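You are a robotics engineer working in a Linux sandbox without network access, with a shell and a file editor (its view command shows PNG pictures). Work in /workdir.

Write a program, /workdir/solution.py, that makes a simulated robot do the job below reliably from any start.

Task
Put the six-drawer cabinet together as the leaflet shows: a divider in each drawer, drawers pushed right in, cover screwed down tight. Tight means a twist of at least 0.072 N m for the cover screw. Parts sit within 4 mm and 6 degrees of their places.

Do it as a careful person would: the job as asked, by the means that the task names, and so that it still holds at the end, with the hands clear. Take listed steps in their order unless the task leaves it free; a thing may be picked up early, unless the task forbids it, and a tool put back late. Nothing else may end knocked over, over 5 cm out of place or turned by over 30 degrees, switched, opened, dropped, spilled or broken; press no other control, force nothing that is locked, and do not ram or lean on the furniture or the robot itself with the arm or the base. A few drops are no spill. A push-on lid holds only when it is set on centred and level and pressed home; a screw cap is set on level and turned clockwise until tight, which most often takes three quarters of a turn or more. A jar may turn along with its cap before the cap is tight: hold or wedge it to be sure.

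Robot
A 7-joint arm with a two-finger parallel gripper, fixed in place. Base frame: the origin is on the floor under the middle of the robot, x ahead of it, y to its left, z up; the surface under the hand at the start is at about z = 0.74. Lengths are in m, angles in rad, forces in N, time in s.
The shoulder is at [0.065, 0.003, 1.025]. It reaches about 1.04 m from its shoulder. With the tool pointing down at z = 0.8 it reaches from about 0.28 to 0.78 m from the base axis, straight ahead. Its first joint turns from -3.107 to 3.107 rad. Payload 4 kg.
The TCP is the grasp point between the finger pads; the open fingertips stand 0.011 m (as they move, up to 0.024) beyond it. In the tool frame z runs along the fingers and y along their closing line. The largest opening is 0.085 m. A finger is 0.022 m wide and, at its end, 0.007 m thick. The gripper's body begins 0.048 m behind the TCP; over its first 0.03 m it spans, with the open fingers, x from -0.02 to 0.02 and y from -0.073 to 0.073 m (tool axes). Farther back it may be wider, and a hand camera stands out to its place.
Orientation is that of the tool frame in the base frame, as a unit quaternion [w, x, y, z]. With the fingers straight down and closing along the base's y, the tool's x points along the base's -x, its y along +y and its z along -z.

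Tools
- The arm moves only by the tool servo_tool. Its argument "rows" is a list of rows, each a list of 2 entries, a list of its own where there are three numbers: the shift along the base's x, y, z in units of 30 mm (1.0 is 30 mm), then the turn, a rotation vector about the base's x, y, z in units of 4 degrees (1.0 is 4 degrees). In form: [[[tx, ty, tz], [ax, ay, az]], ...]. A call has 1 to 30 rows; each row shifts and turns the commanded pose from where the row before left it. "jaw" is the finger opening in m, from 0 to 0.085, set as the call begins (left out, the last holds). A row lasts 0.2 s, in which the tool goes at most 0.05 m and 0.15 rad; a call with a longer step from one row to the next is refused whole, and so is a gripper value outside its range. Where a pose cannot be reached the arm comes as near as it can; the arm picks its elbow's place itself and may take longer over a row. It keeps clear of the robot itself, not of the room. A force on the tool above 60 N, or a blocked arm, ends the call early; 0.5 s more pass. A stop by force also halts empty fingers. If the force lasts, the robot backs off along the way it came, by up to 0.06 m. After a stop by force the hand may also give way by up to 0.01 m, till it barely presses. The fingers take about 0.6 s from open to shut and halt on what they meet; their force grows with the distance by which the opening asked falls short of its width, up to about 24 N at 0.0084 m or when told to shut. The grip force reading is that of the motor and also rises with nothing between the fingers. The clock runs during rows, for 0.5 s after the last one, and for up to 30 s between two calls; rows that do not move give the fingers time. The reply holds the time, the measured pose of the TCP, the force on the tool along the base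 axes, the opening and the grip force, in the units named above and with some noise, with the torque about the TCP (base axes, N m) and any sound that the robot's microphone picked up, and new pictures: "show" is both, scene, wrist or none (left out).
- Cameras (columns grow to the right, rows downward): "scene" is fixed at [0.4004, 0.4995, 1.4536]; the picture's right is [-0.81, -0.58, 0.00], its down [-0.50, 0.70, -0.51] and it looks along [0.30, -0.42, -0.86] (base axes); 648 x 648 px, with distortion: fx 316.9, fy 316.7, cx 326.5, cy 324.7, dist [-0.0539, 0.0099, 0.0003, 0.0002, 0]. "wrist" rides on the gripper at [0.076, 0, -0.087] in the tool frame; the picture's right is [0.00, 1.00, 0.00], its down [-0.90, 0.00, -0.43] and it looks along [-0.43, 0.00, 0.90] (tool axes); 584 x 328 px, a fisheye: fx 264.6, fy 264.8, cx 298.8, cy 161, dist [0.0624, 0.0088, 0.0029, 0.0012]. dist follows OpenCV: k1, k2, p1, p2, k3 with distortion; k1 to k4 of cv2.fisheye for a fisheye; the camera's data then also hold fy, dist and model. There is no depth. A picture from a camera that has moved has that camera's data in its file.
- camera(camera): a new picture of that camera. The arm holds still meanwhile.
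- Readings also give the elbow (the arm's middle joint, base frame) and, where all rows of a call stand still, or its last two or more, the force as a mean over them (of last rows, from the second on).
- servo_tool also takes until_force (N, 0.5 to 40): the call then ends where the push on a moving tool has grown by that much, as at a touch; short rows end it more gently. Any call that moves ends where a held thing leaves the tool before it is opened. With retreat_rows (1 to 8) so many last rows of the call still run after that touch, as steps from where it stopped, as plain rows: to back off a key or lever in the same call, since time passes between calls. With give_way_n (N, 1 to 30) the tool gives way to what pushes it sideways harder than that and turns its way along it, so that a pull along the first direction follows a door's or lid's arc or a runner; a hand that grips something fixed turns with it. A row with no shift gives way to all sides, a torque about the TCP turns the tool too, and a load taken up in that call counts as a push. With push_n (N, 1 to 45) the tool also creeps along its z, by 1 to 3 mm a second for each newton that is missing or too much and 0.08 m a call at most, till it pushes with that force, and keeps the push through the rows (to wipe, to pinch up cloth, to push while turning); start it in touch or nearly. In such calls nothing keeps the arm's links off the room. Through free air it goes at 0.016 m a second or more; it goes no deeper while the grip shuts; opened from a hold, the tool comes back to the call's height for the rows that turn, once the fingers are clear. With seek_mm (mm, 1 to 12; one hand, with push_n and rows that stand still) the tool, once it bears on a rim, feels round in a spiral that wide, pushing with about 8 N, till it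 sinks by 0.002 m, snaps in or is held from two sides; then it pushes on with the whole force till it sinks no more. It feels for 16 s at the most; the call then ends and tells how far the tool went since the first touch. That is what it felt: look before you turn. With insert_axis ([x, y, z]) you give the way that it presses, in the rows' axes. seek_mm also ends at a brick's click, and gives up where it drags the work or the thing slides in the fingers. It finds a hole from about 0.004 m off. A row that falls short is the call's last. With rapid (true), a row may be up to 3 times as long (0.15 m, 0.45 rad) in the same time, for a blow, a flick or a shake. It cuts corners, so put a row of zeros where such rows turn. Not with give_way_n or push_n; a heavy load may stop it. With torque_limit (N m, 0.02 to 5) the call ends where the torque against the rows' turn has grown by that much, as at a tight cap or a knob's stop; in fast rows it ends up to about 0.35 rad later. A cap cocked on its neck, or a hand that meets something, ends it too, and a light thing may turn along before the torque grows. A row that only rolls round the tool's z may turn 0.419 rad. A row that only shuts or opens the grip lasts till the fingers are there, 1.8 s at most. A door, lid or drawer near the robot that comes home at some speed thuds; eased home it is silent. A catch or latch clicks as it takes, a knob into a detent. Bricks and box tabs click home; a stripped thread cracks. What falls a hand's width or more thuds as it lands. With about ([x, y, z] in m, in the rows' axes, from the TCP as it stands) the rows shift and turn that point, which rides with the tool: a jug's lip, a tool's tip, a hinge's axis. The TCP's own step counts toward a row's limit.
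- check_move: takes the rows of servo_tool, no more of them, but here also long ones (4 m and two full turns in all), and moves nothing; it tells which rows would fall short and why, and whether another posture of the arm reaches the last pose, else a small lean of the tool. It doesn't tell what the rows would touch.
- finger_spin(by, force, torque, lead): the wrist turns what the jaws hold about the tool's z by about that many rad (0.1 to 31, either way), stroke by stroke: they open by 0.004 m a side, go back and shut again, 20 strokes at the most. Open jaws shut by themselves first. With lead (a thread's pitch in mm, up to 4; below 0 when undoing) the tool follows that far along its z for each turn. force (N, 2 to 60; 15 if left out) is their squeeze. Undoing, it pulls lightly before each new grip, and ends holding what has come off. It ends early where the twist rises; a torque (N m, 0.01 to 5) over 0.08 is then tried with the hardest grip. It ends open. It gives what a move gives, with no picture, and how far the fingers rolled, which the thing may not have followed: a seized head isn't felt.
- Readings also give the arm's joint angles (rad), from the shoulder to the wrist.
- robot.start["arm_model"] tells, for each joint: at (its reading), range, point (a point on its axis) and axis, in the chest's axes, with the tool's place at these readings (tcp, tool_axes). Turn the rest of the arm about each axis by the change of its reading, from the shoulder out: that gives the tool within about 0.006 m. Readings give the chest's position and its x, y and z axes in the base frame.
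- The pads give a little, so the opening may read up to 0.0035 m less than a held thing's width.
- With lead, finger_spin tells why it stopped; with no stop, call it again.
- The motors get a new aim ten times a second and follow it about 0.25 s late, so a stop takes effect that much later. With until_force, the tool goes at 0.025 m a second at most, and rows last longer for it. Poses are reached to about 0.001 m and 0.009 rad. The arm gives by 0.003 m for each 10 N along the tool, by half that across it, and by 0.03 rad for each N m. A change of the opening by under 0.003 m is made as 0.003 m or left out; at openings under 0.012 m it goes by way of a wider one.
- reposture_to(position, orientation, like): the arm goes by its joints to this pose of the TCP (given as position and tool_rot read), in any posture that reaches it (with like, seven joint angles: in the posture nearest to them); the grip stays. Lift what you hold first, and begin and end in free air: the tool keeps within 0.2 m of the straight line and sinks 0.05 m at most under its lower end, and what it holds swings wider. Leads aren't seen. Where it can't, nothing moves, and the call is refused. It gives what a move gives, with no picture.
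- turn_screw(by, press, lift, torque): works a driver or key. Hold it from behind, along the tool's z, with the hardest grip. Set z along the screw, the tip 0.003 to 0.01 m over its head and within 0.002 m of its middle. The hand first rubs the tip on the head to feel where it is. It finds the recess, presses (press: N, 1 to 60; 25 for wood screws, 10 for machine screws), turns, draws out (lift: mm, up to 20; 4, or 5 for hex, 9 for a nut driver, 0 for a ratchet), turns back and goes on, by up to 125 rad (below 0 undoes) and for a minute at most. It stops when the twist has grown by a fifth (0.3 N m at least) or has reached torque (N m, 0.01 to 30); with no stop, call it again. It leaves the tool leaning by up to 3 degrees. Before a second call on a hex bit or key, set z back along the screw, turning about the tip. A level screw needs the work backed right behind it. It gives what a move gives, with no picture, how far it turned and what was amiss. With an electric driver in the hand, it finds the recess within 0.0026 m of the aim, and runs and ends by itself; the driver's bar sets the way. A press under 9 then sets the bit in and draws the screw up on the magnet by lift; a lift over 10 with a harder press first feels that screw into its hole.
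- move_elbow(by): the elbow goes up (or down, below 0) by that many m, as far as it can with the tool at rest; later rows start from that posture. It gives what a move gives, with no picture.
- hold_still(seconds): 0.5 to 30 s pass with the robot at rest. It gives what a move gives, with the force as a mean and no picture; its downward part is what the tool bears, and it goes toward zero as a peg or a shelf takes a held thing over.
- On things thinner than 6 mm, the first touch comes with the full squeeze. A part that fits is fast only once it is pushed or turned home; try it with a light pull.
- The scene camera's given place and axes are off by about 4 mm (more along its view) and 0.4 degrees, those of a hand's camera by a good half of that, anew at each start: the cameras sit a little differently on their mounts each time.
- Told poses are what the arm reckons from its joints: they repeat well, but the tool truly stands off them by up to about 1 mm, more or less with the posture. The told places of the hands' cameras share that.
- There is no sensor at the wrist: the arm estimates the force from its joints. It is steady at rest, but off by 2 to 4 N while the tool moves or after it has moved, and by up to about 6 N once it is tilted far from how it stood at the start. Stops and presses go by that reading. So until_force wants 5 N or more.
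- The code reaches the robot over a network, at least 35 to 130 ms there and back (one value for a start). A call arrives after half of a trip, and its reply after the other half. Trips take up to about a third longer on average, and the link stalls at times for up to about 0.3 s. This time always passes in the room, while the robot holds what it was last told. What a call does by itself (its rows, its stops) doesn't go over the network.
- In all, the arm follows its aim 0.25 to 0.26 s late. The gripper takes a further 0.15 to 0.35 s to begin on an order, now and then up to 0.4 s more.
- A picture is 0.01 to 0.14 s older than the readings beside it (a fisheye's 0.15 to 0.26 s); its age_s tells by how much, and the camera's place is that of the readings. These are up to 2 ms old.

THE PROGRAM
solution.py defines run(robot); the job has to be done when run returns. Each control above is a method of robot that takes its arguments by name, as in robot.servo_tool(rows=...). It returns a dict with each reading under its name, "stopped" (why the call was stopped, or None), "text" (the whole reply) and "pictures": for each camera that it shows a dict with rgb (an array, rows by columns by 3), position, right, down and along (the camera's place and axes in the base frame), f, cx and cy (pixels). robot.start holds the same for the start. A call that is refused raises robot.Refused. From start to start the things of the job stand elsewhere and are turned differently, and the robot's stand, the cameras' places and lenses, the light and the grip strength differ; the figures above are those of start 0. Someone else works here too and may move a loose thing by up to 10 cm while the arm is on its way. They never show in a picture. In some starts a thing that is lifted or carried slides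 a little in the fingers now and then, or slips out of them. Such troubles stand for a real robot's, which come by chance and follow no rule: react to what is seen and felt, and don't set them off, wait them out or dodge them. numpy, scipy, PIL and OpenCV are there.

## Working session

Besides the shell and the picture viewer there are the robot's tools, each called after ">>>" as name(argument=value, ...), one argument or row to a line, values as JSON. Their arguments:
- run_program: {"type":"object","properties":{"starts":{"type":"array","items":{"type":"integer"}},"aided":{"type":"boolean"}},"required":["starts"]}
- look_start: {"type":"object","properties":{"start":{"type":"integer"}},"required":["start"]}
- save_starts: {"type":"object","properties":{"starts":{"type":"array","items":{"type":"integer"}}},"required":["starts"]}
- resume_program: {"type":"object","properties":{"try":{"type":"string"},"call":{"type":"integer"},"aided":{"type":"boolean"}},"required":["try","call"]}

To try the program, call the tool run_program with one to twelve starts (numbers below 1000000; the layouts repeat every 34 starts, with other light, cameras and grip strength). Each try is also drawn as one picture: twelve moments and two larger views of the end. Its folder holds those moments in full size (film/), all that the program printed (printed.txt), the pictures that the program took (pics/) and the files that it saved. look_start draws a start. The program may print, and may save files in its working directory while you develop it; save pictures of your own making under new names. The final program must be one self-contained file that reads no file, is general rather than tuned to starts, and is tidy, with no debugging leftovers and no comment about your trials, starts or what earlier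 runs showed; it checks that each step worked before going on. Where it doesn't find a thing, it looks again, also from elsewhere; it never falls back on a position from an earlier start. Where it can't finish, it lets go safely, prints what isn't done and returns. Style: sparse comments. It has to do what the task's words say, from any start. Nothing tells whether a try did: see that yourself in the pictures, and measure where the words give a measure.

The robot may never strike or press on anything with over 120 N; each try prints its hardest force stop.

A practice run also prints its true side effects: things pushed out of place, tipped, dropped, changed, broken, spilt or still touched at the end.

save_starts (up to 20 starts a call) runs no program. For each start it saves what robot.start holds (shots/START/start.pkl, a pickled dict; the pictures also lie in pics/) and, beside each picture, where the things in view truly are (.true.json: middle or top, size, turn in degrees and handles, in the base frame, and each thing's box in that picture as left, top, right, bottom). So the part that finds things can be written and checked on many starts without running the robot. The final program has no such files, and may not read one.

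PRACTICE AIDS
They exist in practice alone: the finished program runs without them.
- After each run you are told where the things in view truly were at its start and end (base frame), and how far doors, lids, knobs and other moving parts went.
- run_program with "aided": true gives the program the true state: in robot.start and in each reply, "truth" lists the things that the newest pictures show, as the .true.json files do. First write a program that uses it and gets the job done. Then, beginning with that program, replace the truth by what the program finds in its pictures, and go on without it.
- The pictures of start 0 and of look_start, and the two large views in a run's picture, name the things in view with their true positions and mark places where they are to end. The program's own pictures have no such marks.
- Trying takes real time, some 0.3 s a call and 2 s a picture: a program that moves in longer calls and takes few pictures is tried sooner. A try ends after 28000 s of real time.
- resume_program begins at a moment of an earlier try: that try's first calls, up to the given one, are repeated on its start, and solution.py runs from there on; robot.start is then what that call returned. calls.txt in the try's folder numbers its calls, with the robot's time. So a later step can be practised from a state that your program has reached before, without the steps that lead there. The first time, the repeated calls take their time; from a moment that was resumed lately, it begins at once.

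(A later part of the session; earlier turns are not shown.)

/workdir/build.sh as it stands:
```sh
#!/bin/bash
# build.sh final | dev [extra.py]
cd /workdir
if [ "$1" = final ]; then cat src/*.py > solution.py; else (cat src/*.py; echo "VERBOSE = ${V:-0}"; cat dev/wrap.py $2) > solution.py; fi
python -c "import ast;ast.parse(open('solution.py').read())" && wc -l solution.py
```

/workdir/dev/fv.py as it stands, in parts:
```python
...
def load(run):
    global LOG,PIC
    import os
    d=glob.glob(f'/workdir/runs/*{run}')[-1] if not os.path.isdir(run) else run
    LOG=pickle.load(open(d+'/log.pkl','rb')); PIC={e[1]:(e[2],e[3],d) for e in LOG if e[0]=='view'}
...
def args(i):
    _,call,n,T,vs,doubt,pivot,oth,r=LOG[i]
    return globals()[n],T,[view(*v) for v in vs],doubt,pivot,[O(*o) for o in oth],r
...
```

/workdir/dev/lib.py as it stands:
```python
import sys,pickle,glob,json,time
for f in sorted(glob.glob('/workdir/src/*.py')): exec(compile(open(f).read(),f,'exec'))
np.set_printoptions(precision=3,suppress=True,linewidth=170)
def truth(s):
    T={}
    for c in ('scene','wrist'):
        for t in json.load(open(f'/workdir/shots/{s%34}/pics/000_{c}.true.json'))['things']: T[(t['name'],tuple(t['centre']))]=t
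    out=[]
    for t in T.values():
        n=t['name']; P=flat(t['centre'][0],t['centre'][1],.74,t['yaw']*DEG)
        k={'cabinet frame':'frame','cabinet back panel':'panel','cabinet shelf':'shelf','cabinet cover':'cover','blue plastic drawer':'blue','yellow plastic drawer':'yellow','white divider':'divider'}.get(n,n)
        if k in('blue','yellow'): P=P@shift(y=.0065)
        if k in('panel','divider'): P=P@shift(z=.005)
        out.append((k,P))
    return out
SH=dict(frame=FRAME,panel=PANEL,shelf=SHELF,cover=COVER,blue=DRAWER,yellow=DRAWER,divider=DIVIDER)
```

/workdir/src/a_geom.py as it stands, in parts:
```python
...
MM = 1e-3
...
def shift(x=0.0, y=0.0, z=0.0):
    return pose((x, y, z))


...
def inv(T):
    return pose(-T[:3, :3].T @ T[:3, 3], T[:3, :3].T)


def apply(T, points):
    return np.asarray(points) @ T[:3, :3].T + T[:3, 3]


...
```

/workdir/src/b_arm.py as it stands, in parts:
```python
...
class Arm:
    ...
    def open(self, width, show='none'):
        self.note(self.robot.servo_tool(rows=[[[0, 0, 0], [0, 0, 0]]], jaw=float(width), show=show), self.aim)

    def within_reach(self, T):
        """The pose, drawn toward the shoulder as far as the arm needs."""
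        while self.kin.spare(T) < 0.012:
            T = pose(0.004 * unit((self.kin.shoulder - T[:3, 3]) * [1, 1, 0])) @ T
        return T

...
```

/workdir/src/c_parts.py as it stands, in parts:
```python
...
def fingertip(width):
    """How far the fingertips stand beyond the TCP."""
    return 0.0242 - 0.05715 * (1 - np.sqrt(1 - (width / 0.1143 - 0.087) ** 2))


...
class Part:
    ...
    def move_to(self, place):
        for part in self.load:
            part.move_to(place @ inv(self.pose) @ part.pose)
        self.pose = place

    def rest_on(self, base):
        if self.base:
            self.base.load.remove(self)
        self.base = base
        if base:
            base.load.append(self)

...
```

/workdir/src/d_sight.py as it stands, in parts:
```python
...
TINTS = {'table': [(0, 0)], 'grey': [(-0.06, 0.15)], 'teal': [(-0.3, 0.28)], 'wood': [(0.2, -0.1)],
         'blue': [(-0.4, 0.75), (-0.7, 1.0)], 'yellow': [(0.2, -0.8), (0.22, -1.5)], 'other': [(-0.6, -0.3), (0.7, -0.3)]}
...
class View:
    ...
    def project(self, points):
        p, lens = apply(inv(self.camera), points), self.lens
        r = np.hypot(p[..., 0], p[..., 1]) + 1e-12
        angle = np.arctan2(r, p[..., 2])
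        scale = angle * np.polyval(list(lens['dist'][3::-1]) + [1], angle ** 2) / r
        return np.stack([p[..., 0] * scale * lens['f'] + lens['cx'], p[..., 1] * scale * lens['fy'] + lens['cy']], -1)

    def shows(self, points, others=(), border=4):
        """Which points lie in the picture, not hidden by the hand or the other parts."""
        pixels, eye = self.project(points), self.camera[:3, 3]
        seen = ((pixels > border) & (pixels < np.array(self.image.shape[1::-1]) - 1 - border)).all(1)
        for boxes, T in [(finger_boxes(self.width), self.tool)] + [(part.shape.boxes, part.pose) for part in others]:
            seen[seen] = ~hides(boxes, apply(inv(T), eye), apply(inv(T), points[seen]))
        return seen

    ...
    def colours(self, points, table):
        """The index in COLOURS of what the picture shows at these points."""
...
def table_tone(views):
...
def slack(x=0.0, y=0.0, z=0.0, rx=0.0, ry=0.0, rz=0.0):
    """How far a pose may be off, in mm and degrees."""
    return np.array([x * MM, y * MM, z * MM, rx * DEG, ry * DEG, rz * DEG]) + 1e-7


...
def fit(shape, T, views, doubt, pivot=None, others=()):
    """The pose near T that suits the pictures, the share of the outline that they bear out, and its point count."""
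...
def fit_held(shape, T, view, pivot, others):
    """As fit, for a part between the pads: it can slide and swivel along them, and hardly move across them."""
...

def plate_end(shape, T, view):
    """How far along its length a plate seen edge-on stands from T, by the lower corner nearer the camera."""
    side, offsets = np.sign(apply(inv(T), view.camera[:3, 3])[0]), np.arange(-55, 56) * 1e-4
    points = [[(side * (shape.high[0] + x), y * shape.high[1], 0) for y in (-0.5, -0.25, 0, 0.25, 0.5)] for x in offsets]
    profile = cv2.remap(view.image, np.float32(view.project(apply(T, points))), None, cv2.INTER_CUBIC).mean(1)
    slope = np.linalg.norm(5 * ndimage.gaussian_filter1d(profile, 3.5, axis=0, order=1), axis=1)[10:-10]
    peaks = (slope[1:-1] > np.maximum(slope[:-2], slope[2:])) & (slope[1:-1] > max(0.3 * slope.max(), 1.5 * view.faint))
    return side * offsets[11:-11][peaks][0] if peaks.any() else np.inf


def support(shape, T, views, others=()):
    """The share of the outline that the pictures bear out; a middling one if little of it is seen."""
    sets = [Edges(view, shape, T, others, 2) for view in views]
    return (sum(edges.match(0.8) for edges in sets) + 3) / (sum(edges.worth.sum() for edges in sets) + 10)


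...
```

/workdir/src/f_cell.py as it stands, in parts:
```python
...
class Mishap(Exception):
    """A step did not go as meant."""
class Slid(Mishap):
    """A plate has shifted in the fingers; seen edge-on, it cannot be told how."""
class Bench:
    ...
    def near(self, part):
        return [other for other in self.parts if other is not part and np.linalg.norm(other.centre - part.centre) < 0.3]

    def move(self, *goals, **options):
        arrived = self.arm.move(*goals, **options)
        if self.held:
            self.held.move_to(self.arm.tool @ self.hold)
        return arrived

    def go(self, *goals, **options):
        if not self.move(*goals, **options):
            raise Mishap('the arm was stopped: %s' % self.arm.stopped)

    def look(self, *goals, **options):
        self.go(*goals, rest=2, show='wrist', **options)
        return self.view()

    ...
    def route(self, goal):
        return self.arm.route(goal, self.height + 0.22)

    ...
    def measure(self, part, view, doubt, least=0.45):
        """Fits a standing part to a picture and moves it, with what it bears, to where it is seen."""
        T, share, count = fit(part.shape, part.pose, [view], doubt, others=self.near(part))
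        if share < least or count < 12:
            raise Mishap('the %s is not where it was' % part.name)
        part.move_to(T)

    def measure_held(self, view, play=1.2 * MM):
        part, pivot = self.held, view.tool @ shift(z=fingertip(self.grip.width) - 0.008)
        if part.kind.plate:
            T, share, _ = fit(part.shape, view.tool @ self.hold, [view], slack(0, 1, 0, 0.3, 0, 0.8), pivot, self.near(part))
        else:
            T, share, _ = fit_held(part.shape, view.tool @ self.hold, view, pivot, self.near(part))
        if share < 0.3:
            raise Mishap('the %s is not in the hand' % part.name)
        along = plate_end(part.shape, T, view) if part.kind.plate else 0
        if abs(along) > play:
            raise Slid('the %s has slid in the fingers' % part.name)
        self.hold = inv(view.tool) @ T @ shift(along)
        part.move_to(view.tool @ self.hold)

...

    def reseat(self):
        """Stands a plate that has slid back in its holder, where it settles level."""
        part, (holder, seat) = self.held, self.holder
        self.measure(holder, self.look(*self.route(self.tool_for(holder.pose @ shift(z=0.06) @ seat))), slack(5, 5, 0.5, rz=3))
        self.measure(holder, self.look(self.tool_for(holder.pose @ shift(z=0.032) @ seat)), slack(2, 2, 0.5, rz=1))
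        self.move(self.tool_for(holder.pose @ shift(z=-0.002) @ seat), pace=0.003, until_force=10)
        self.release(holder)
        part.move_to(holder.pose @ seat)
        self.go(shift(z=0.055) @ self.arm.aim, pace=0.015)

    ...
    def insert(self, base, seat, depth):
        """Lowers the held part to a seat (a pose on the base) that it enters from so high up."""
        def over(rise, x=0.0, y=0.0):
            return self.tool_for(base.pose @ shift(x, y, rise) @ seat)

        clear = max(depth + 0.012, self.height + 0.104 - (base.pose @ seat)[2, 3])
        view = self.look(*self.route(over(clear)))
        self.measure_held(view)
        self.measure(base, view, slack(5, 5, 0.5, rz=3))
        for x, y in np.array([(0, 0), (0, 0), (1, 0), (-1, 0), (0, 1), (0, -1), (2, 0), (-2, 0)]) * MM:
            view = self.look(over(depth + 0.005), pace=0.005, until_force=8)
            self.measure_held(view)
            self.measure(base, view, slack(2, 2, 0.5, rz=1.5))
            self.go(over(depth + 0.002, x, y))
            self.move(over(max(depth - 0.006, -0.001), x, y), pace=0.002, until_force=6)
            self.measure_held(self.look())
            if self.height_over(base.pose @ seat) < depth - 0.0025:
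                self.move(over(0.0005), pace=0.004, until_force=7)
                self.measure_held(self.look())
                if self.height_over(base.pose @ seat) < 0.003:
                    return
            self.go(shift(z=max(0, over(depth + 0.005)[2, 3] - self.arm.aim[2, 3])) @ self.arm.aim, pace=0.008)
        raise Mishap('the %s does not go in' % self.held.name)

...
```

View /workdir/v/a.png

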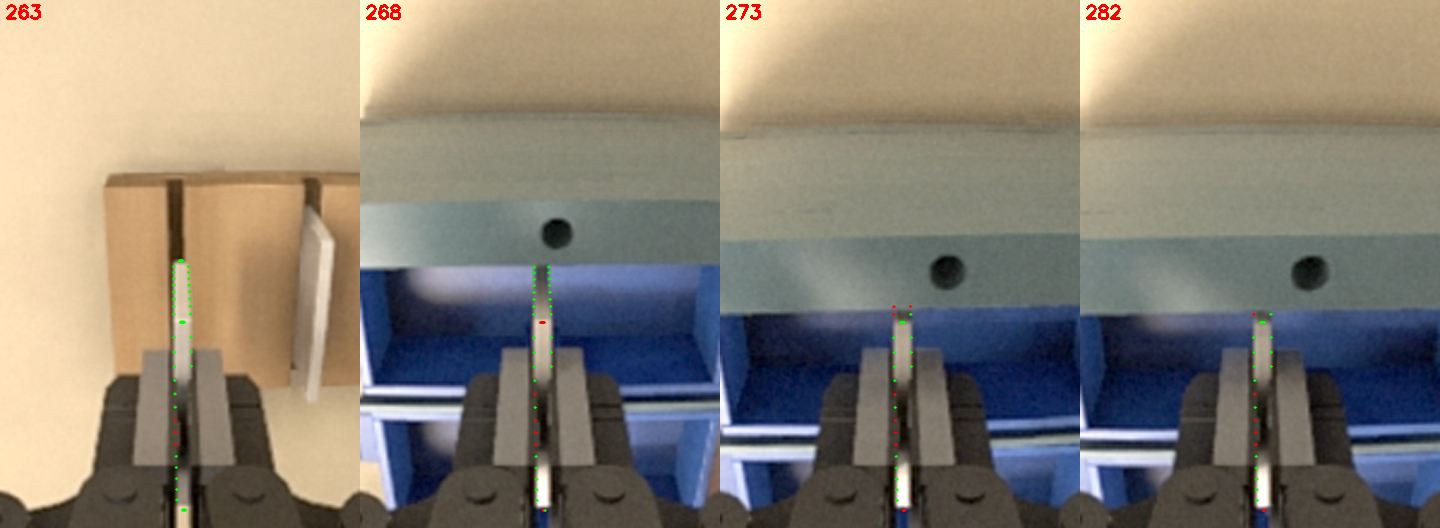

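```bash
cd /workdir; python - <<'E'
import re
p='src/d_sight.py'; s=open(p).read()
a=s.index('def plate_end'); b=s.index('def support')
s=s[:a]+'''def plate_end(part, T, view, table, others):
    """How far along its length a plate seen edge-on stands from T, by the lower corner nearer the camera."""
    side, offsets = np.sign(apply(inv(T), view.camera[:3, 3])[0]), np.arange(-60, 61) * 1e-4
    points = apply(T, [[(side * (part.shape.high[0] + x), y * part.shape.high[1], 0) for y in (-0.4, 0, 0.4)] for x in offsets])
    if not view.shows(points[[30, 60, 90], 1], others).all():
        return 0.0
    profile = cv2.remap(view.image, np.float32(view.project(points)), None, cv2.INTER_CUBIC).mean(1)
    tones = np.log(np.maximum(ndimage.gaussian_filter1d(profile, 3, axis=0), 0) + 3)
    tints = tones[:, [0, 2]] - tones[:, [1]] - table[:2]
    change = np.linalg.norm(tints[20:] - tints[:-20], axis=1)
    edge = 10 + np.argmax(change >= max(0.6 * change.max(), 0.15))
    if change.max() < 0.15 or np.linalg.norm(tints[:edge - 9].mean(0) - TINTS[part.kind.colours[0]][0]) > 0.3:
        return np.inf
    slope = np.linalg.norm(ndimage.gaussian_filter1d(profile, 3.5, axis=0, order=1), axis=1)
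    return side * offsets[edge + np.argmax(slope[edge:edge + 13])]


'''+s[b:]
open(p,'w').write(s)
p='src/f_cell.py'; s=open(p).read()
a=s.index('    def measure_held'); b=s.index('    def reseat')
s=s[:a]+'''    def measure_held(self, view, ends=True):
        part, pivot = self.held, view.tool @ shift(z=fingertip(self.grip.width) - 0.008)
        if part.kind.plate:
            T, share, _ = fit(part.shape, view.tool @ self.hold, [view], slack(0, 1, 0, 0.3, 0, 0.8), pivot, self.near(part))
        else:
            T, share, _ = fit_held(part.shape, view.tool @ self.hold, view, pivot, self.near(part))
        if share < 0.3:
            raise Mishap('the %s is not in the hand' % part.name)
        along = plate_end(part, T, view, self.tone, self.near(part)) if part.kind.plate and ends else 0
        if abs(along) > 1.5 * MM:
            raise Slid('the %s has slid in the fingers' % part.name)
        self.hold = inv(view.tool) @ T @ shift(along)
        part.move_to(view.tool @ self.hold)

    def take(self, part, grip):
        aside = shift(y=0.03 * part.kind.plate)
        view = self.look(*self.route(self.arm.within_reach(shift(z=0.055) @ part.pose @ grip.pose @ aside)), jaw=grip.opening)
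        if part.base:
            self.measure(part.base, view, slack(5, 5, 0.5, rz=3))
            self.measure(part, view, slack(8, 1.2, 0, rz=1.5))
        else:
            self.measure(part, view, slack(5, 5, 0.5, rz=3))
        goal = part.pose @ grip.pose
        self.go(shift(z=0.04) @ goal, shift(z=0.03) @ goal)
        self.go(goal, pace=0.005, rest=1, until_force=8)
        self.arm.open(0, 'wrist')
        view = self.view()
        self.held, self.hold, self.grip = part, inv(view.tool) @ part.pose, grip
        self.hold[1, 3] = inv(grip.pose)[1, 3]
        self.holder = part.base and (part.base, inv(part.base.pose) @ part.pose)
        part.rest_on(None)
        self.measure_held(view, False)
        self.go(shift(z=0.035) @ self.arm.aim, pace=0.008)

'''+s[b:]
s=s.replace('''                self.move(over(0.0005), pace=0.004, until_force=7)
                self.measure_held(self.look())''','''                self.move(over(0.0005), pace=0.004, until_force=7)
                self.measure_held(self.look(), False)''')
s=s.replace('''            self.move(over(max(depth - 0.006, -0.001), x, y), pace=0.002, until_force=6)
            self.measure_held(self.look())''','''            self.move(over(max(depth - 0.006, -0.001), x, y), pace=0.002, until_force=6)
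            self.measure_held(self.look(), False)''')
open(p,'w').write(s)
E
cat > dev/q2.py <<'E'
exec(open('/workdir/dev/fv.py').read())
for run,nm,i0,idx in (('008_start2','back panel',63,(63,70,78,90,99,111,120)),('007_start2','divider',263,(263,268,273,282))):
    load(run); tone=table_tone([view(c) for c in sorted(PIC)[:10]])
    sh,T,vs,d,pv,o,r=args(i0); H=inv(vs[0].tool)@r[0]
    for i in idx:
        sh,T,vs,d,pv,o,r=args(i); v=vs[0]; r=fit(sh,v.tool@H,[v],slack(0,1,0,.3,0,.8),pv,o); print(i,round(1e3*plate_end(Part(nm,T),r[0],v,tone,o),1),end='; ')
E
python dev/q2.py; V=1 ./build.sh dev
```

```text
63 inf; 70 -2.3; 78 -2.4; 90 0.0; 99 -2.4; 111 0.0; 120 -2.7; 263 0.3; 268 0.0; 273 0.0; 282 0.0; 1106 solution.py
```

>>> run_program(
  starts=[0],
  aided=true,
)

```text
start 0: the program ran to its end; ended at 328 s after 139 calls; force stops 0; side effects: six leaflet is still touched; picture: runs/009_start0/film.png
truly, at the start (base frame, m): cabinet frame middle [0.574, 0.001, 0.786], turned -119.0 degrees; cabinet back panel middle [0.552, -0.225, 0.78], turned -92.0 degrees; cabinet shelf middle [0.641, -0.222, 0.758], turned -89.0 degrees; blue plastic drawer middle [0.432, 0.274, 0.756], turned -82.0 degrees; white divider middle [0.461, 0.172, 0.758], turned -86.0 degrees; blue plastic drawer middle [0.498, 0.492, 0.756], turned 124.0 degrees; white divider middle [0.494, 0.175, 0.758], turned -86.0 degrees; blue plastic drawer middle [0.632, 0.348, 0.756], turned -98.0 degrees; white divider middle [0.528, 0.177, 0.758], turned -86.0 degrees; yellow plastic drawer middle [0.456, 0.377, 0.756], turned -81.0 degrees; white divider middle [0.562, 0.179, 0.758], turned -86.0 degrees; yellow plastic drawer middle [0.602, 0.269, 0.756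], turned -88.0 degrees; white divider middle [0.596, 0.182, 0.758], turned -86.0 degrees; yellow plastic drawer middle [0.668, 0.521, 0.756], turned 130.0 degrees; white divider middle [0.63, 0.184, 0.758], turned -86.0 degrees; cabinet cover middle [0.439, -0.235, 0.762], turned -90.0 degrees
truly, at the end (base frame, m): cabinet frame middle [0.574, 0.001, 0.786], turned -119.0 degrees; cabinet back panel middle [0.619, -0.024, 0.791], turned 61.0 degrees; cabinet shelf middle [0.641, -0.222, 0.758], turned -89.0 degrees; blue plastic drawer middle [0.595, 0.054, 0.772], turned -118.0 degrees; white divider middle [0.6, 0.05, 0.774], turned 61.0 degrees; blue plastic drawer middle [0.541, -0.045, 0.772], turned -119.0 degrees; white divider middle [0.574, 0.002, 0.774], turned -119.0 degrees; blue plastic drawer middle [0.568, 0.005, 0.772], turned -119.0 degrees; white divider middle [0.547, -0.048, 0.774], turned -119.0 degrees; yellow plastic drawer middle [0.456, 0.377, 0.756], turned -81.0 degrees; white divider middle [0.561, 0.179, 0.758], turned -86.0 degrees; yellow plastic drawer middle [0.602, 0.269, 0.756], turned -88.0 degrees; white divider middle [0.595, 0.182, 0.758], turned -86.0 degrees; yellow plastic drawer middle [0.668, 0.521, 0.756], turned 130.0 degrees; white divider middle [0.629, 0.184, 0.758], turned -86.0 degrees; cabinet cover middle [0.439, -0.235, 0.762], turned -90.0 degrees
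~~~~~~~~~~~~^^^^^^^^^^^^^^^^^^^^^^^^^^^^^^^^^^^^
  File "solution.py", line 819, in measure
    raise Mishap('the %s is not where it was' % part.name)
<run_path>.Mishap: the shelf is not where it was
```

```bash
cd /workdir; grep -v ' mv ' runs/009_start0/log.txt | cut -c1-130 | awk 'NR<=52'; echo ...; grep -E '=>|MISHAP|!' runs/009_start0/log.txt | cut -c1-150; tail -32 runs/009_start0/log.txt | head -10 | cut -c1-150
```

```text
   0     0 scan
  11    29 cand frame 0.60(575,4,-118) 0.16(442,-238,90)
  11    29 cand cover 0.77(442,-234,90)
  11    29 cand blue drawer 0.62(492,492,124) 0.60(439,279,-82) 0.58(639,350,-98) 0.23(345,-635,-25) 0.17(871,389,-99) 0.12(887,58
  11    29 cand yellow drawer 0.65(662,522,130) 0.64(461,382,-80) 0.63(609,273,-88)
  11    29 cand rack 0.64(546,182,-86) 0.25(199,-309,-90) 0.25(959,-366,-120) 0.11(202,-188,72)
  11    29 cand shelf 0.32(818,49,84) 0.21(646,-248,91) 0.12(146,-153,163) 0.07(291,-20,138)
  11    29 cand stand 0.40(556,-222,88) 0.28(933,-452,69) 0.24(504,154,5) 0.23(635,200,4)
  15    53 calibrate (2.4 -0.1 0.7 | -0.1 -0.1 0.2) 0.7405
  15    53    facing FRAME 0.45
  15    53 install back panel frame  
  15    53 take back panel lean0 w4
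  17    68    fit 49 STAND (0.2 -0.2 -0.0 | -0.0 0.0 -0.4) 0.51/214
  17    68    fit 50 PANEL (-0.7 0.8 -0.0 | -0.0 -0.0 -0.2) 0.58/59
  20    72    fit 58 PANEL (-0.0 0.2 0.0 | 0.0 -0.0 0.2) 0.81/59
  21    74 insert frame  
  23    82    fit 66 PANEL (-0.0 -0.2 0.0 | -0.2 -0.0 -0.1) 0.72/57
  23    82    end 0.3
  23    82    fit 67 FRAME (0.7 -0.1 0.2 | -0.0 -0.0 0.1) 0.81/531
  24    84    fit 71 PANEL (-0.0 -0.1 0.0 | -0.1 -0.0 0.0) 0.70/58
  24    84    end -0.0
  24    84    fit 72 FRAME (-0.1 -0.0 -0.1 | -0.0 -0.0 0.0) 0.77/520
  27    87    fit 80 PANEL (-0.0 0.0 0.0 | -0.0 -0.0 0.0) 0.80/48
  29    92    fit 86 PANEL (-0.0 -0.2 0.0 | 0.2 0.0 0.2) 0.75/40
  29    92 release frame
  31    95    fit 92 FRAME (0.0 -0.0 0.2 | 0.0 -0.0 -0.0) 0.64/642
  31    95    fit 93 PANEL (0.5 0.5 -0.2 | -0.0 0.0 -0.5) 0.80/125
  31    95   =>  back panel (0.5 52.0 15.4 | -0.0 0.0 -0.5)
  31    95 install blue drawer frame   
  31    95 take blue drawer lean0 w3
  33   103    fit 99 DRAWER (0.2 0.4 0.0 | 0.0 -0.0 0.0) 0.83/371
  36   108    HELD 107 DRAWER (0.0 -0.1 0.1 | 0.1 0.0 0.3) 0.74/274
  37   110 insert frame  
  38   114    HELD 113 DRAWER (-0.2 -0.2 0.6 | -0.1 0.2 0.1) 0.70/273
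  38   114    fit 114 FRAME (0.6 0.2 -0.1 | 0.0 -0.0 -0.4) 0.69/328
  39   117    HELD 118 DRAWER (0.0 0.0 -0.1 | 0.1 -0.1 0.1) 0.71/273
  39   117    fit 119 FRAME (-1.1 0.4 0.3 | 0.0 0.0 0.4) 0.66/355
  42   121    HELD 127 DRAWER (-0.0 -0.0 0.2 | 0.1 -0.1 0.0) 0.65/235
  44   124    HELD 133 DRAWER (-0.1 -0.1 0.1 | 0.0 0.2 -0.0) 0.61/222
  45   126 release frame
  47   129    fit 141 FRAME (0.0 -0.2 -0.2 | -0.0 0.0 -0.1) 0.70/434
  47   129    fit 142 DRAWER (0.3 -0.0 0.4 | 0.0 0.0 0.0) 0.54/287
  47   129   =>  blue drawer (-56.7 -0.3 16.0 | 0.0 0.0 0.0)
  47   129 install blue drawer frame   
  47   129 take blue drawer lean0 w3
  49   139    fit 148 DRAWER (1.2 0.1 -0.1 | 0.0 0.0 -0.1) 0.80/365
  52   143    HELD 156 DRAWER (-0.5 0.1 -0.2 | 0.0 0.3 -0.0) 0.69/270
  53   145 insert frame  
  54   150    HELD 162 DRAWER (-0.1 -0.0 0.1 | 0.1 0.1 -0.0) 0.64/271
  54   150    fit 163 FRAME (0.8 0.0 -0.1 | -0.0 -0.0 0.1) 0.84/334
  55   154    HELD 167 DRAWER (0.2 0.1 -0.1 | -0.0 -0.2 -0.0) 0.65/271
  55   154    fit 168 FRAME (-0.1 0.0 0.1 | -0.0 -0.0 -0.0) 0.72/359
...
  31    95   =>  back panel (0.5 52.0 15.4 | -0.0 0.0 -0.5)
  47   129   =>  blue drawer (-56.7 -0.3 16.0 | 0.0 0.0 0.0)
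  57   156   ! servo_tool stopped in row 4: the force on the tool changed by as much as was asked; the commanded pose now lies on the row's line, as f
  68   171   =>  blue drawer (-0.2 -0.3 15.0 | -0.0 0.0 -0.2)
  83   205   =>  blue drawer (56.7 0.2 15.9 | -0.0 0.0 -0.4)
  98   239   =>  divider (0.1 0.0 3.1 | -0.0 0.0 179.9)
 105   260   MISHAP in insert the divider has slid in the fingers
 124   296   =>  divider (-0.1 -0.1 3.1 | 0.0 0.0 0.0)
 138   323   =>  divider (-0.9 0.0 3.2 | 0.0 -0.0 -0.1)
 139   328   MISHAP in take the shelf is not where it was
 139   328   MISHAP in install the shelf is not where it was
 138   323    fit 428 DIVIDER (-0.9 0.0 -0.1 | 0.0 -0.0 -0.1) 0.95/54
 138   323   =>  divider (-0.9 0.0 3.2 | 0.0 -0.0 -0.1)
 138   323 install shelf frame  
 138   323 take shelf lean20 w60
 139   328    mv err (-0.3 0.6 0.1 | -0.2 0.0 -0.2) z88.0 F [-1.3, 0.4, 1.8] w75.5 q-0.3 -0.4
 139   328    fit 432 SHELF (5.0 -3.1 -0.0 | -0.0 -0.0 -1.8) 0.09/550
 139   328   MISHAP in take the shelf is not where it was
 139   328   MISHAP in install the shelf is not where it was
 139   328 ~~~~~~~~~~~~~~~~~~~~~~~~~~~~^^^^^^^^^^^^
  File "solution.py", line 1019, in run
```

View /workdir/runs/009_start0/film.png

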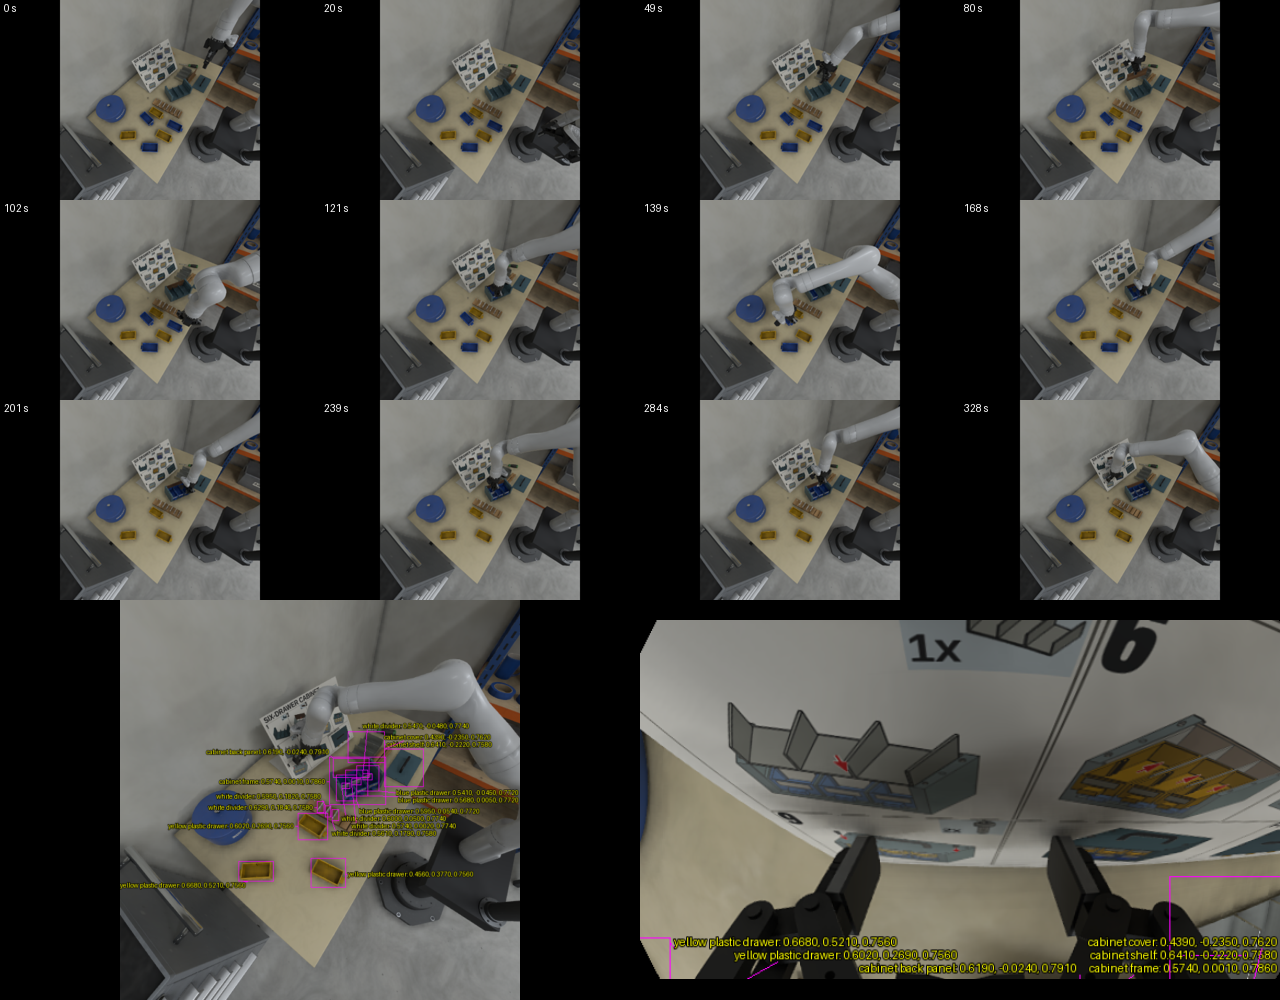

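```bash
cd /workdir; cat dev/vw.py dev/c4.py dev/mont.py; python - <<'E'
import cv2,numpy as np
ims=[]
for s in range(1,13):
    im=cv2.imread(f'/workdir/shots/{s}/pics/000_scene.png'); im=np.clip((im/np.percentile(im,99))**0.8*255,0,255).astype(np.uint8)
    im=cv2.resize(im[90:600,70:580],(380,380),interpolation=cv2.INTER_AREA); cv2.putText(im,str(s),(5,20),0,.7,(0,0,255),2); ims.append(im)
cv2.imwrite('/workdir/v/a.png',np.vstack([np.hstack(ims[i:i+4]) for i in range(0,12,4)]))
E
```

```text
import sys,pickle,cv2,numpy as np
out=sys.argv[1]; V=pickle.load(open(sys.argv[2],'rb')); sc=float(sys.argv[3]); cols=int(sys.argv[4])
ims=[]
for n,p,r in V:
    if len(sys.argv)>5 and n not in sys.argv[5:]: continue
    im=cv2.resize(p['rgb'][:,:,::-1],None,fx=sc,fy=sc,interpolation=cv2.INTER_CUBIC); cv2.putText(im,n,(5,18),0,0.6,(0,0,255),2); ims.append(im)
while len(ims)%cols: ims.append(np.zeros_like(ims[0]))
cv2.imwrite(out,np.vstack([np.hstack(ims[i:i+cols]) for i in range(0,len(ims),cols)]))
exec(open('/workdir/dev/lib.py').read())
KINDS=dict(frame=(FRAME,['teal'],(.015,.045),(.2,.116)),cover=(COVER,['teal'],(.003,),(.2,.116)),shelf=(SHELF,['grey'],(.003,.015),(.174,.102)),
 blue=(DRAWER,['blue'],(.003,.028),(.052,.1)),yellow=(DRAWER,['yellow'],(.003,.028),(.052,.1)),rack=(RACK,['wood','grey'],(.003,.015),(.06,.248)),stand=(STAND,['wood'],(.003,.015),(.14,.04)))
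ims=[]
for s in range(6):
    V_=pickle.load(open(f'runs/006_start{s}/views.pkl','rb')); vs=[View(p,r['width'],MOUNT) for n,p,r in V_]
    parts=[Part(k,SH[k],k,P) for k,P in truth(s) if k in SH and k not in('divider','panel')]
    m,h=calibrate(vs,parts,MOUNT,.74); t=time.time()
    vs=vs[:5]; pl=Plan(vs,h,table_tone(vs)); TR=truth(s); o=f'{s} '
    dv=[P for k,P in TR if k=='divider']; R=dv[0].copy(); R[:3,3]=np.mean([P[:3,3] for P in dv],0); TR+=[('rack',R)]+[('stand',P) for k,P in TR if k=='panel']
    for k,(sh,col,hs,size) in KINDS.items():
        o+=' '+k+':'
        for T in pl.oblongs(col,hs,size,5 if sh is DRAWER else 3):
            off=shift(y=-.0212) if k=='rack' else np.eye(4)
            r=[fit(sh,T@turn(z=a)@off,vs,slack(10,10,0,rz=7)) for a in (0,np.pi)]; r.sort(key=lambda x:-x[1]); P=r[0][0]
            e=min([(np.linalg.norm((P-Q)[:2,3])*1e3,wrap(yaw_of(P)-yaw_of(Q))/DEG) for kk,Q in TR if kk==k] or [(999,0)])
            o+=' [%.2f/%.2f %s]'%(r[0][1],r[1][1],'%.0f,%.0f'%e if e[0]<20 else 'x')
    print(o,round(time.time()-t,1))
    im=np.zeros(GRID.shape[:2]+(3,))
    for c,bgr in dict(table=(140,190,200),grey=(200,200,200),teal=(140,120,0),wood=(20,70,150),blue=(255,0,0),yellow=(0,255,255),other=(0,0,0)).items(): im+=pl.share([c],[.003])[...,None]*bgr
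    im[~pl.top()]*=.5; ims.append(im[::-1,::-1])
cv2.imwrite('v/a.png',cv2.resize(np.vstack([np.hstack(ims[:3]),np.hstack(ims[3:])]).astype(np.uint8),None,fx=1.3,fy=1.3))
import pickle,cv2,numpy as np
for cam,cols,n in (('scene',3,9),('wrist',3,18)):
    for b in range(0,34,n):
        ims=[]
        for s in range(b,b+n):
            if s<34:
                d=pickle.load(open(f'shots/{s}/start.pkl','rb')); im=d['pictures'][cam]['rgb'][:,:,::-1].copy()
                cv2.putText(im,str(s),(5,25),0,0.8,(0,0,255),2)
                if cam=='scene': im=cv2.resize(im,(648,648))
            else: im=np.zeros_like(ims[0])
            ims.append(im)
        cv2.imwrite(f'v/m_{cam}_{b}.png',np.vstack([np.hstack(ims[i:i+cols]) for i in range(0,n,cols)]))
import json
for s in range(34):
    d=pickle.load(open(f'shots/{s}/start.pkl','rb'))
    p=d['pictures']['scene'];w=d['pictures']['wrist']
    print(s,d['position'],d['joint angles'],p['position'],p['rgb'].shape,p['f'],w['rgb'].shape,w['f'],w['model'])
```

View /workdir/v/a.png

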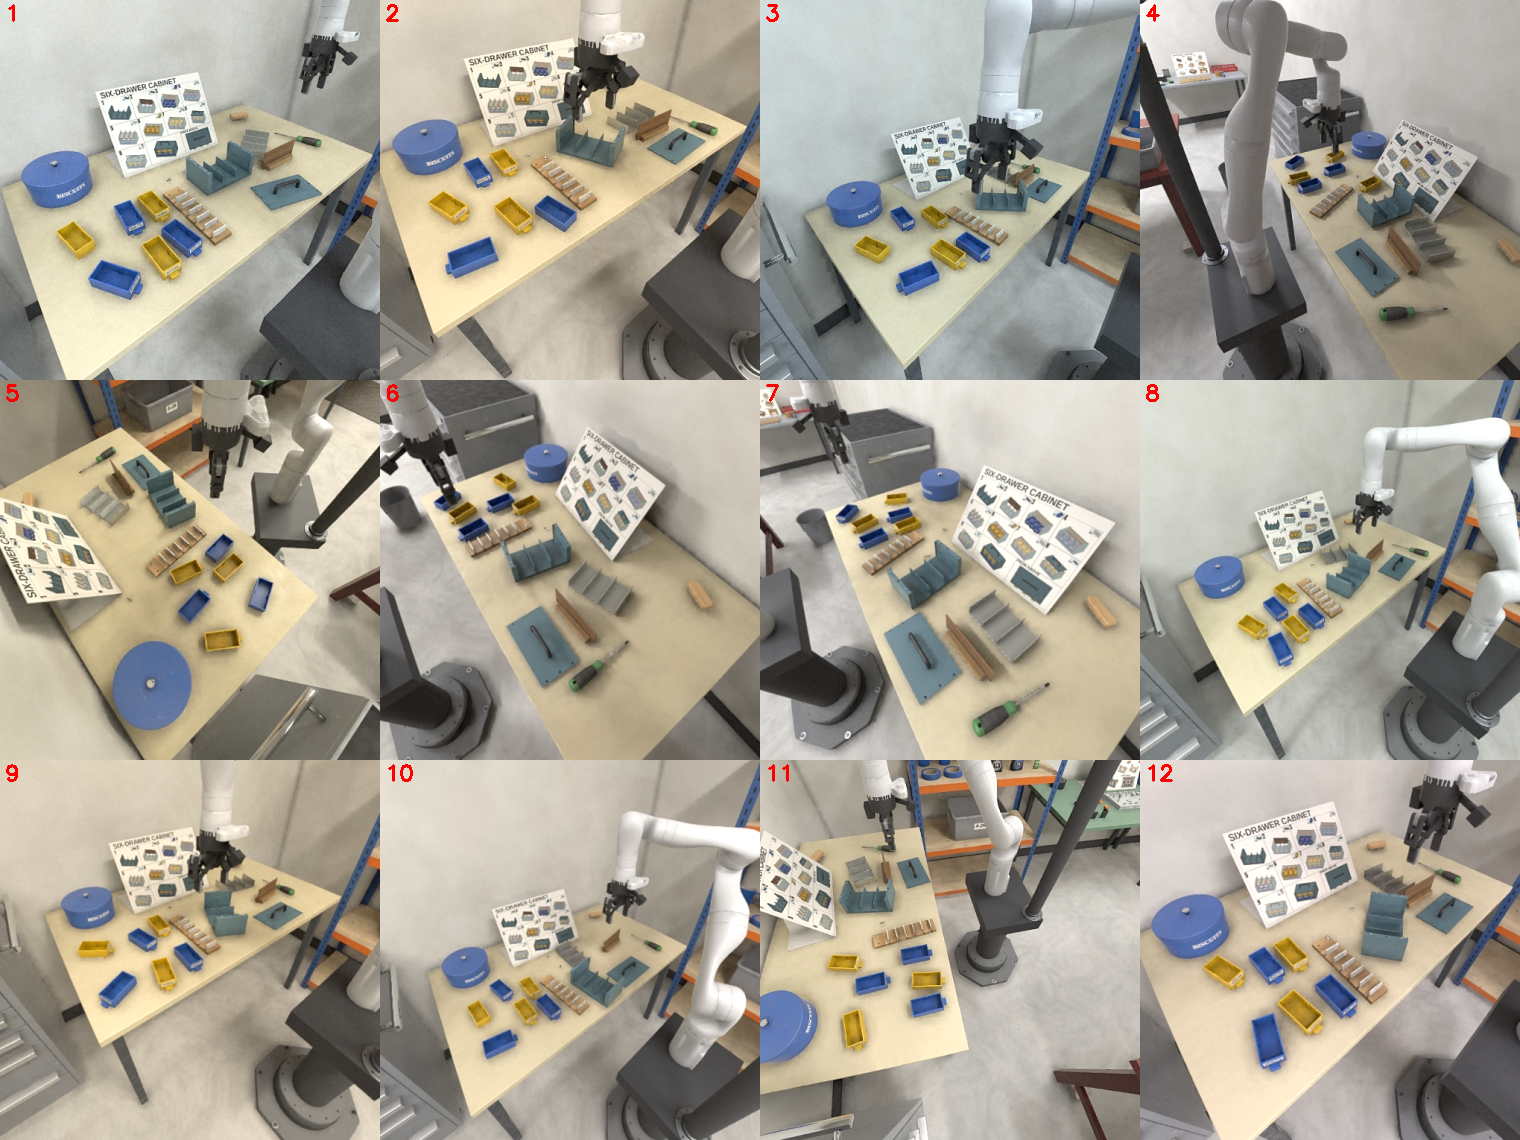

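```bash
cd /workdir; ls runs/005_start0 runs/004_start0 runs/002_start1 | head -60; ls runs/009_start0/pics | tail -3; python - <<'E'
import pickle,glob
for f in glob.glob('/workdir/runs/00[245]*/*.pkl'):
    V=pickle.load(open(f,'rb')); print(f,[v[0] for v in V] if isinstance(V,list) else type(V))
E
```

```text
runs/002_start1:
pics

runs/004_start0:
calls.txt
film
film.png
l0.pkl
l1.pkl
p0.pkl
p1.pkl
p2.pkl
p3.pkl
p4.pkl
pics
printed.txt
solution.py

runs/005_start0:
bp0.pkl
bp1.pkl
bp2.pkl
bp3.pkl
bp4.pkl
bp5.pkl
calls.txt
cv0.pkl
cv1.pkl
cv2.pkl
cv3.pkl
cv4.pkl
cv5.pkl
d0.pkl
d1.pkl
d2.pkl
d3.pkl
d4.pkl
d5.pkl
f0.pkl
f1.pkl
f2.pkl
f3.pkl
f4.pkl
f5.pkl
f6.pkl
f7.pkl
film
film.png
g00.pkl
g01.pkl
g10.pkl
g11.pkl
home.pkl
pics
printed.txt
r0.pkl
r1.pkl
r2.pkl
r3.pkl
s0.pkl
169_wrist.png
170_wrist.json
170_wrist.png
/workdir/runs/004_start0/p3.pkl <class 'dict'>
/workdir/runs/004_start0/p4.pkl <class 'dict'>
/workdir/runs/004_start0/l0.pkl <class 'dict'>
/workdir/runs/004_start0/p1.pkl <class 'dict'>
/workdir/runs/004_start0/p0.pkl <class 'dict'>
/workdir/runs/004_start0/l1.pkl <class 'dict'>
/workdir/runs/004_start0/p2.pkl <class 'dict'>
/workdir/runs/005_start0/bp1.pkl <class 'dict'>
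/workdir/runs/005_start0/s5.pkl <class 'dict'>
/workdir/runs/005_start0/sh5.pkl <class 'dict'>
/workdir/runs/005_start0/bp3.pkl <class 'dict'>
/workdir/runs/005_start0/f4.pkl <class 'dict'>
/workdir/runs/005_start0/d2.pkl <class 'dict'>
/workdir/runs/005_start0/r2.pkl <class 'dict'>
/workdir/runs/005_start0/cv4.pkl <class 'dict'>
/workdir/runs/005_start0/f7.pkl <class 'dict'>
/workdir/runs/005_start0/f1.pkl <class 'dict'>
/workdir/runs/005_start0/sh3.pkl <class 'dict'>
/workdir/runs/005_start0/d4.pkl <class 'dict'>
/workdir/runs/005_start0/cv3.pkl <class 'dict'>
/workdir/runs/005_start0/sh4.pkl <class 'dict'>
/workdir/runs/005_start0/d5.pkl <class 'dict'>
/workdir/runs/005_start0/y3.pkl <class 'dict'>
/workdir/runs/005_start0/cv1.pkl <class 'dict'>
/workdir/runs/005_start0/y0.pkl <class 'dict'>
/workdir/runs/005_start0/cv5.pkl <class 'dict'>
/workdir/runs/005_start0/y1.pkl <class 'dict'>
/workdir/runs/005_start0/s3.pkl <class 'dict'>
/workdir/runs/005_start0/y5.pkl <class 'dict'>
/workdir/runs/005_start0/f5.pkl <class 'dict'>
/workdir/runs/005_start0/s1.pkl <class 'dict'>
/workdir/runs/005_start0/f3.pkl <class 'dict'>
/workdir/runs/005_start0/bp5.pkl <class 'dict'>
/workdir/runs/005_start0/cv2.pkl <class 'dict'>
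/workdir/runs/005_start0/cv0.pkl <class 'dict'>
/workdir/runs/005_start0/sh1.pkl <class 'dict'>
/workdir/runs/005_start0/y2.pkl <class 'dict'>
/workdir/runs/005_start0/s0.pkl <class 'dict'>
/workdir/runs/005_start0/y4.pkl <class 'dict'>
/workdir/runs/005_start0/sh2.pkl <class 'dict'>
/workdir/runs/005_start0/s4.pkl <class 'dict'>
/workdir/runs/005_start0/s2.pkl <class 'dict'>
/workdir/runs/005_start0/sh0.pkl <class 'dict'>
/workdir/runs/005_start0/d0.pkl <class 'dict'>
/workdir/runs/005_start0/g11.pkl <class 'dict'>
/workdir/runs/005_start0/r1.pkl <class 'dict'>
/workdir/runs/005_start0/f2.pkl <class 'dict'>
/workdir/runs/005_start0/g00.pkl <class 'dict'>
/workdir/runs/005_start0/home.pkl <class 'dict'>
/workdir/runs/005_start0/g10.pkl <class 'dict'>
/workdir/runs/005_start0/d1.pkl <class 'dict'>
/workdir/runs/005_start0/bp2.pkl <class 'dict'>
/workdir/runs/005_start0/d3.pkl <class 'dict'>
/workdir/runs/005_start0/f0.pkl <class 'dict'>
/workdir/runs/005_start0/bp0.pkl <class 'dict'>
/workdir/runs/005_start0/f6.pkl <class 'dict'>
/workdir/runs/005_start0/r0.pkl <class 'dict'>
/workdir/runs/005_start0/r3.pkl <class 'dict'>
/workdir/runs/005_start0/bp4.pkl <class 'dict'>
/workdir/runs/005_start0/g01.pkl <class 'dict'>
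```

```bash
cd /workdir; python - <<'E'
import pickle,cv2,numpy as np
ims=[]
for n in ('l0','l1'):
    d=pickle.load(open(f'/workdir/runs/004_start0/{n}.pkl','rb')); p=d['pictures']['wrist'] if 'pictures' in d else d
    im=p['rgb'][:,:,::-1].astype(float); im=np.clip(im/np.percentile(im,99)*255,0,255).astype(np.uint8)
    ims.append(cv2.resize(im,None,fx=2.4,fy=2.4,interpolation=cv2.INTER_CUBIC))
cv2.imwrite('v/a.png',np.vstack(ims))
E
```

```text
Traceback (most recent call last):
  File "<stdin>", line 5, in <module>
KeyError: 'rgb'
```

```bash
cd /workdir; python - <<'E'
import pickle,cv2,numpy as np
ims=[]
def find(d):
    if isinstance(d,dict):
        if 'rgb' in d: return d
        for k in ('wrist',*d):
            if k in d:
                r=find(d[k])
                if r: return r
for n in ('l0','l1'):
    p=find(pickle.load(open(f'/workdir/runs/004_start0/{n}.pkl','rb')))
    im=p['rgb'][:,:,::-1].astype(float); im=np.clip(im/np.percentile(im,99)*255,0,255).astype(np.uint8)
    ims.append(cv2.resize(im[:260,60:530],None,fx=2.8,fy=2.8,interpolation=cv2.INTER_CUBIC))
cv2.imwrite('v/a.png',np.vstack(ims))
E
```

```text
(no output)
```

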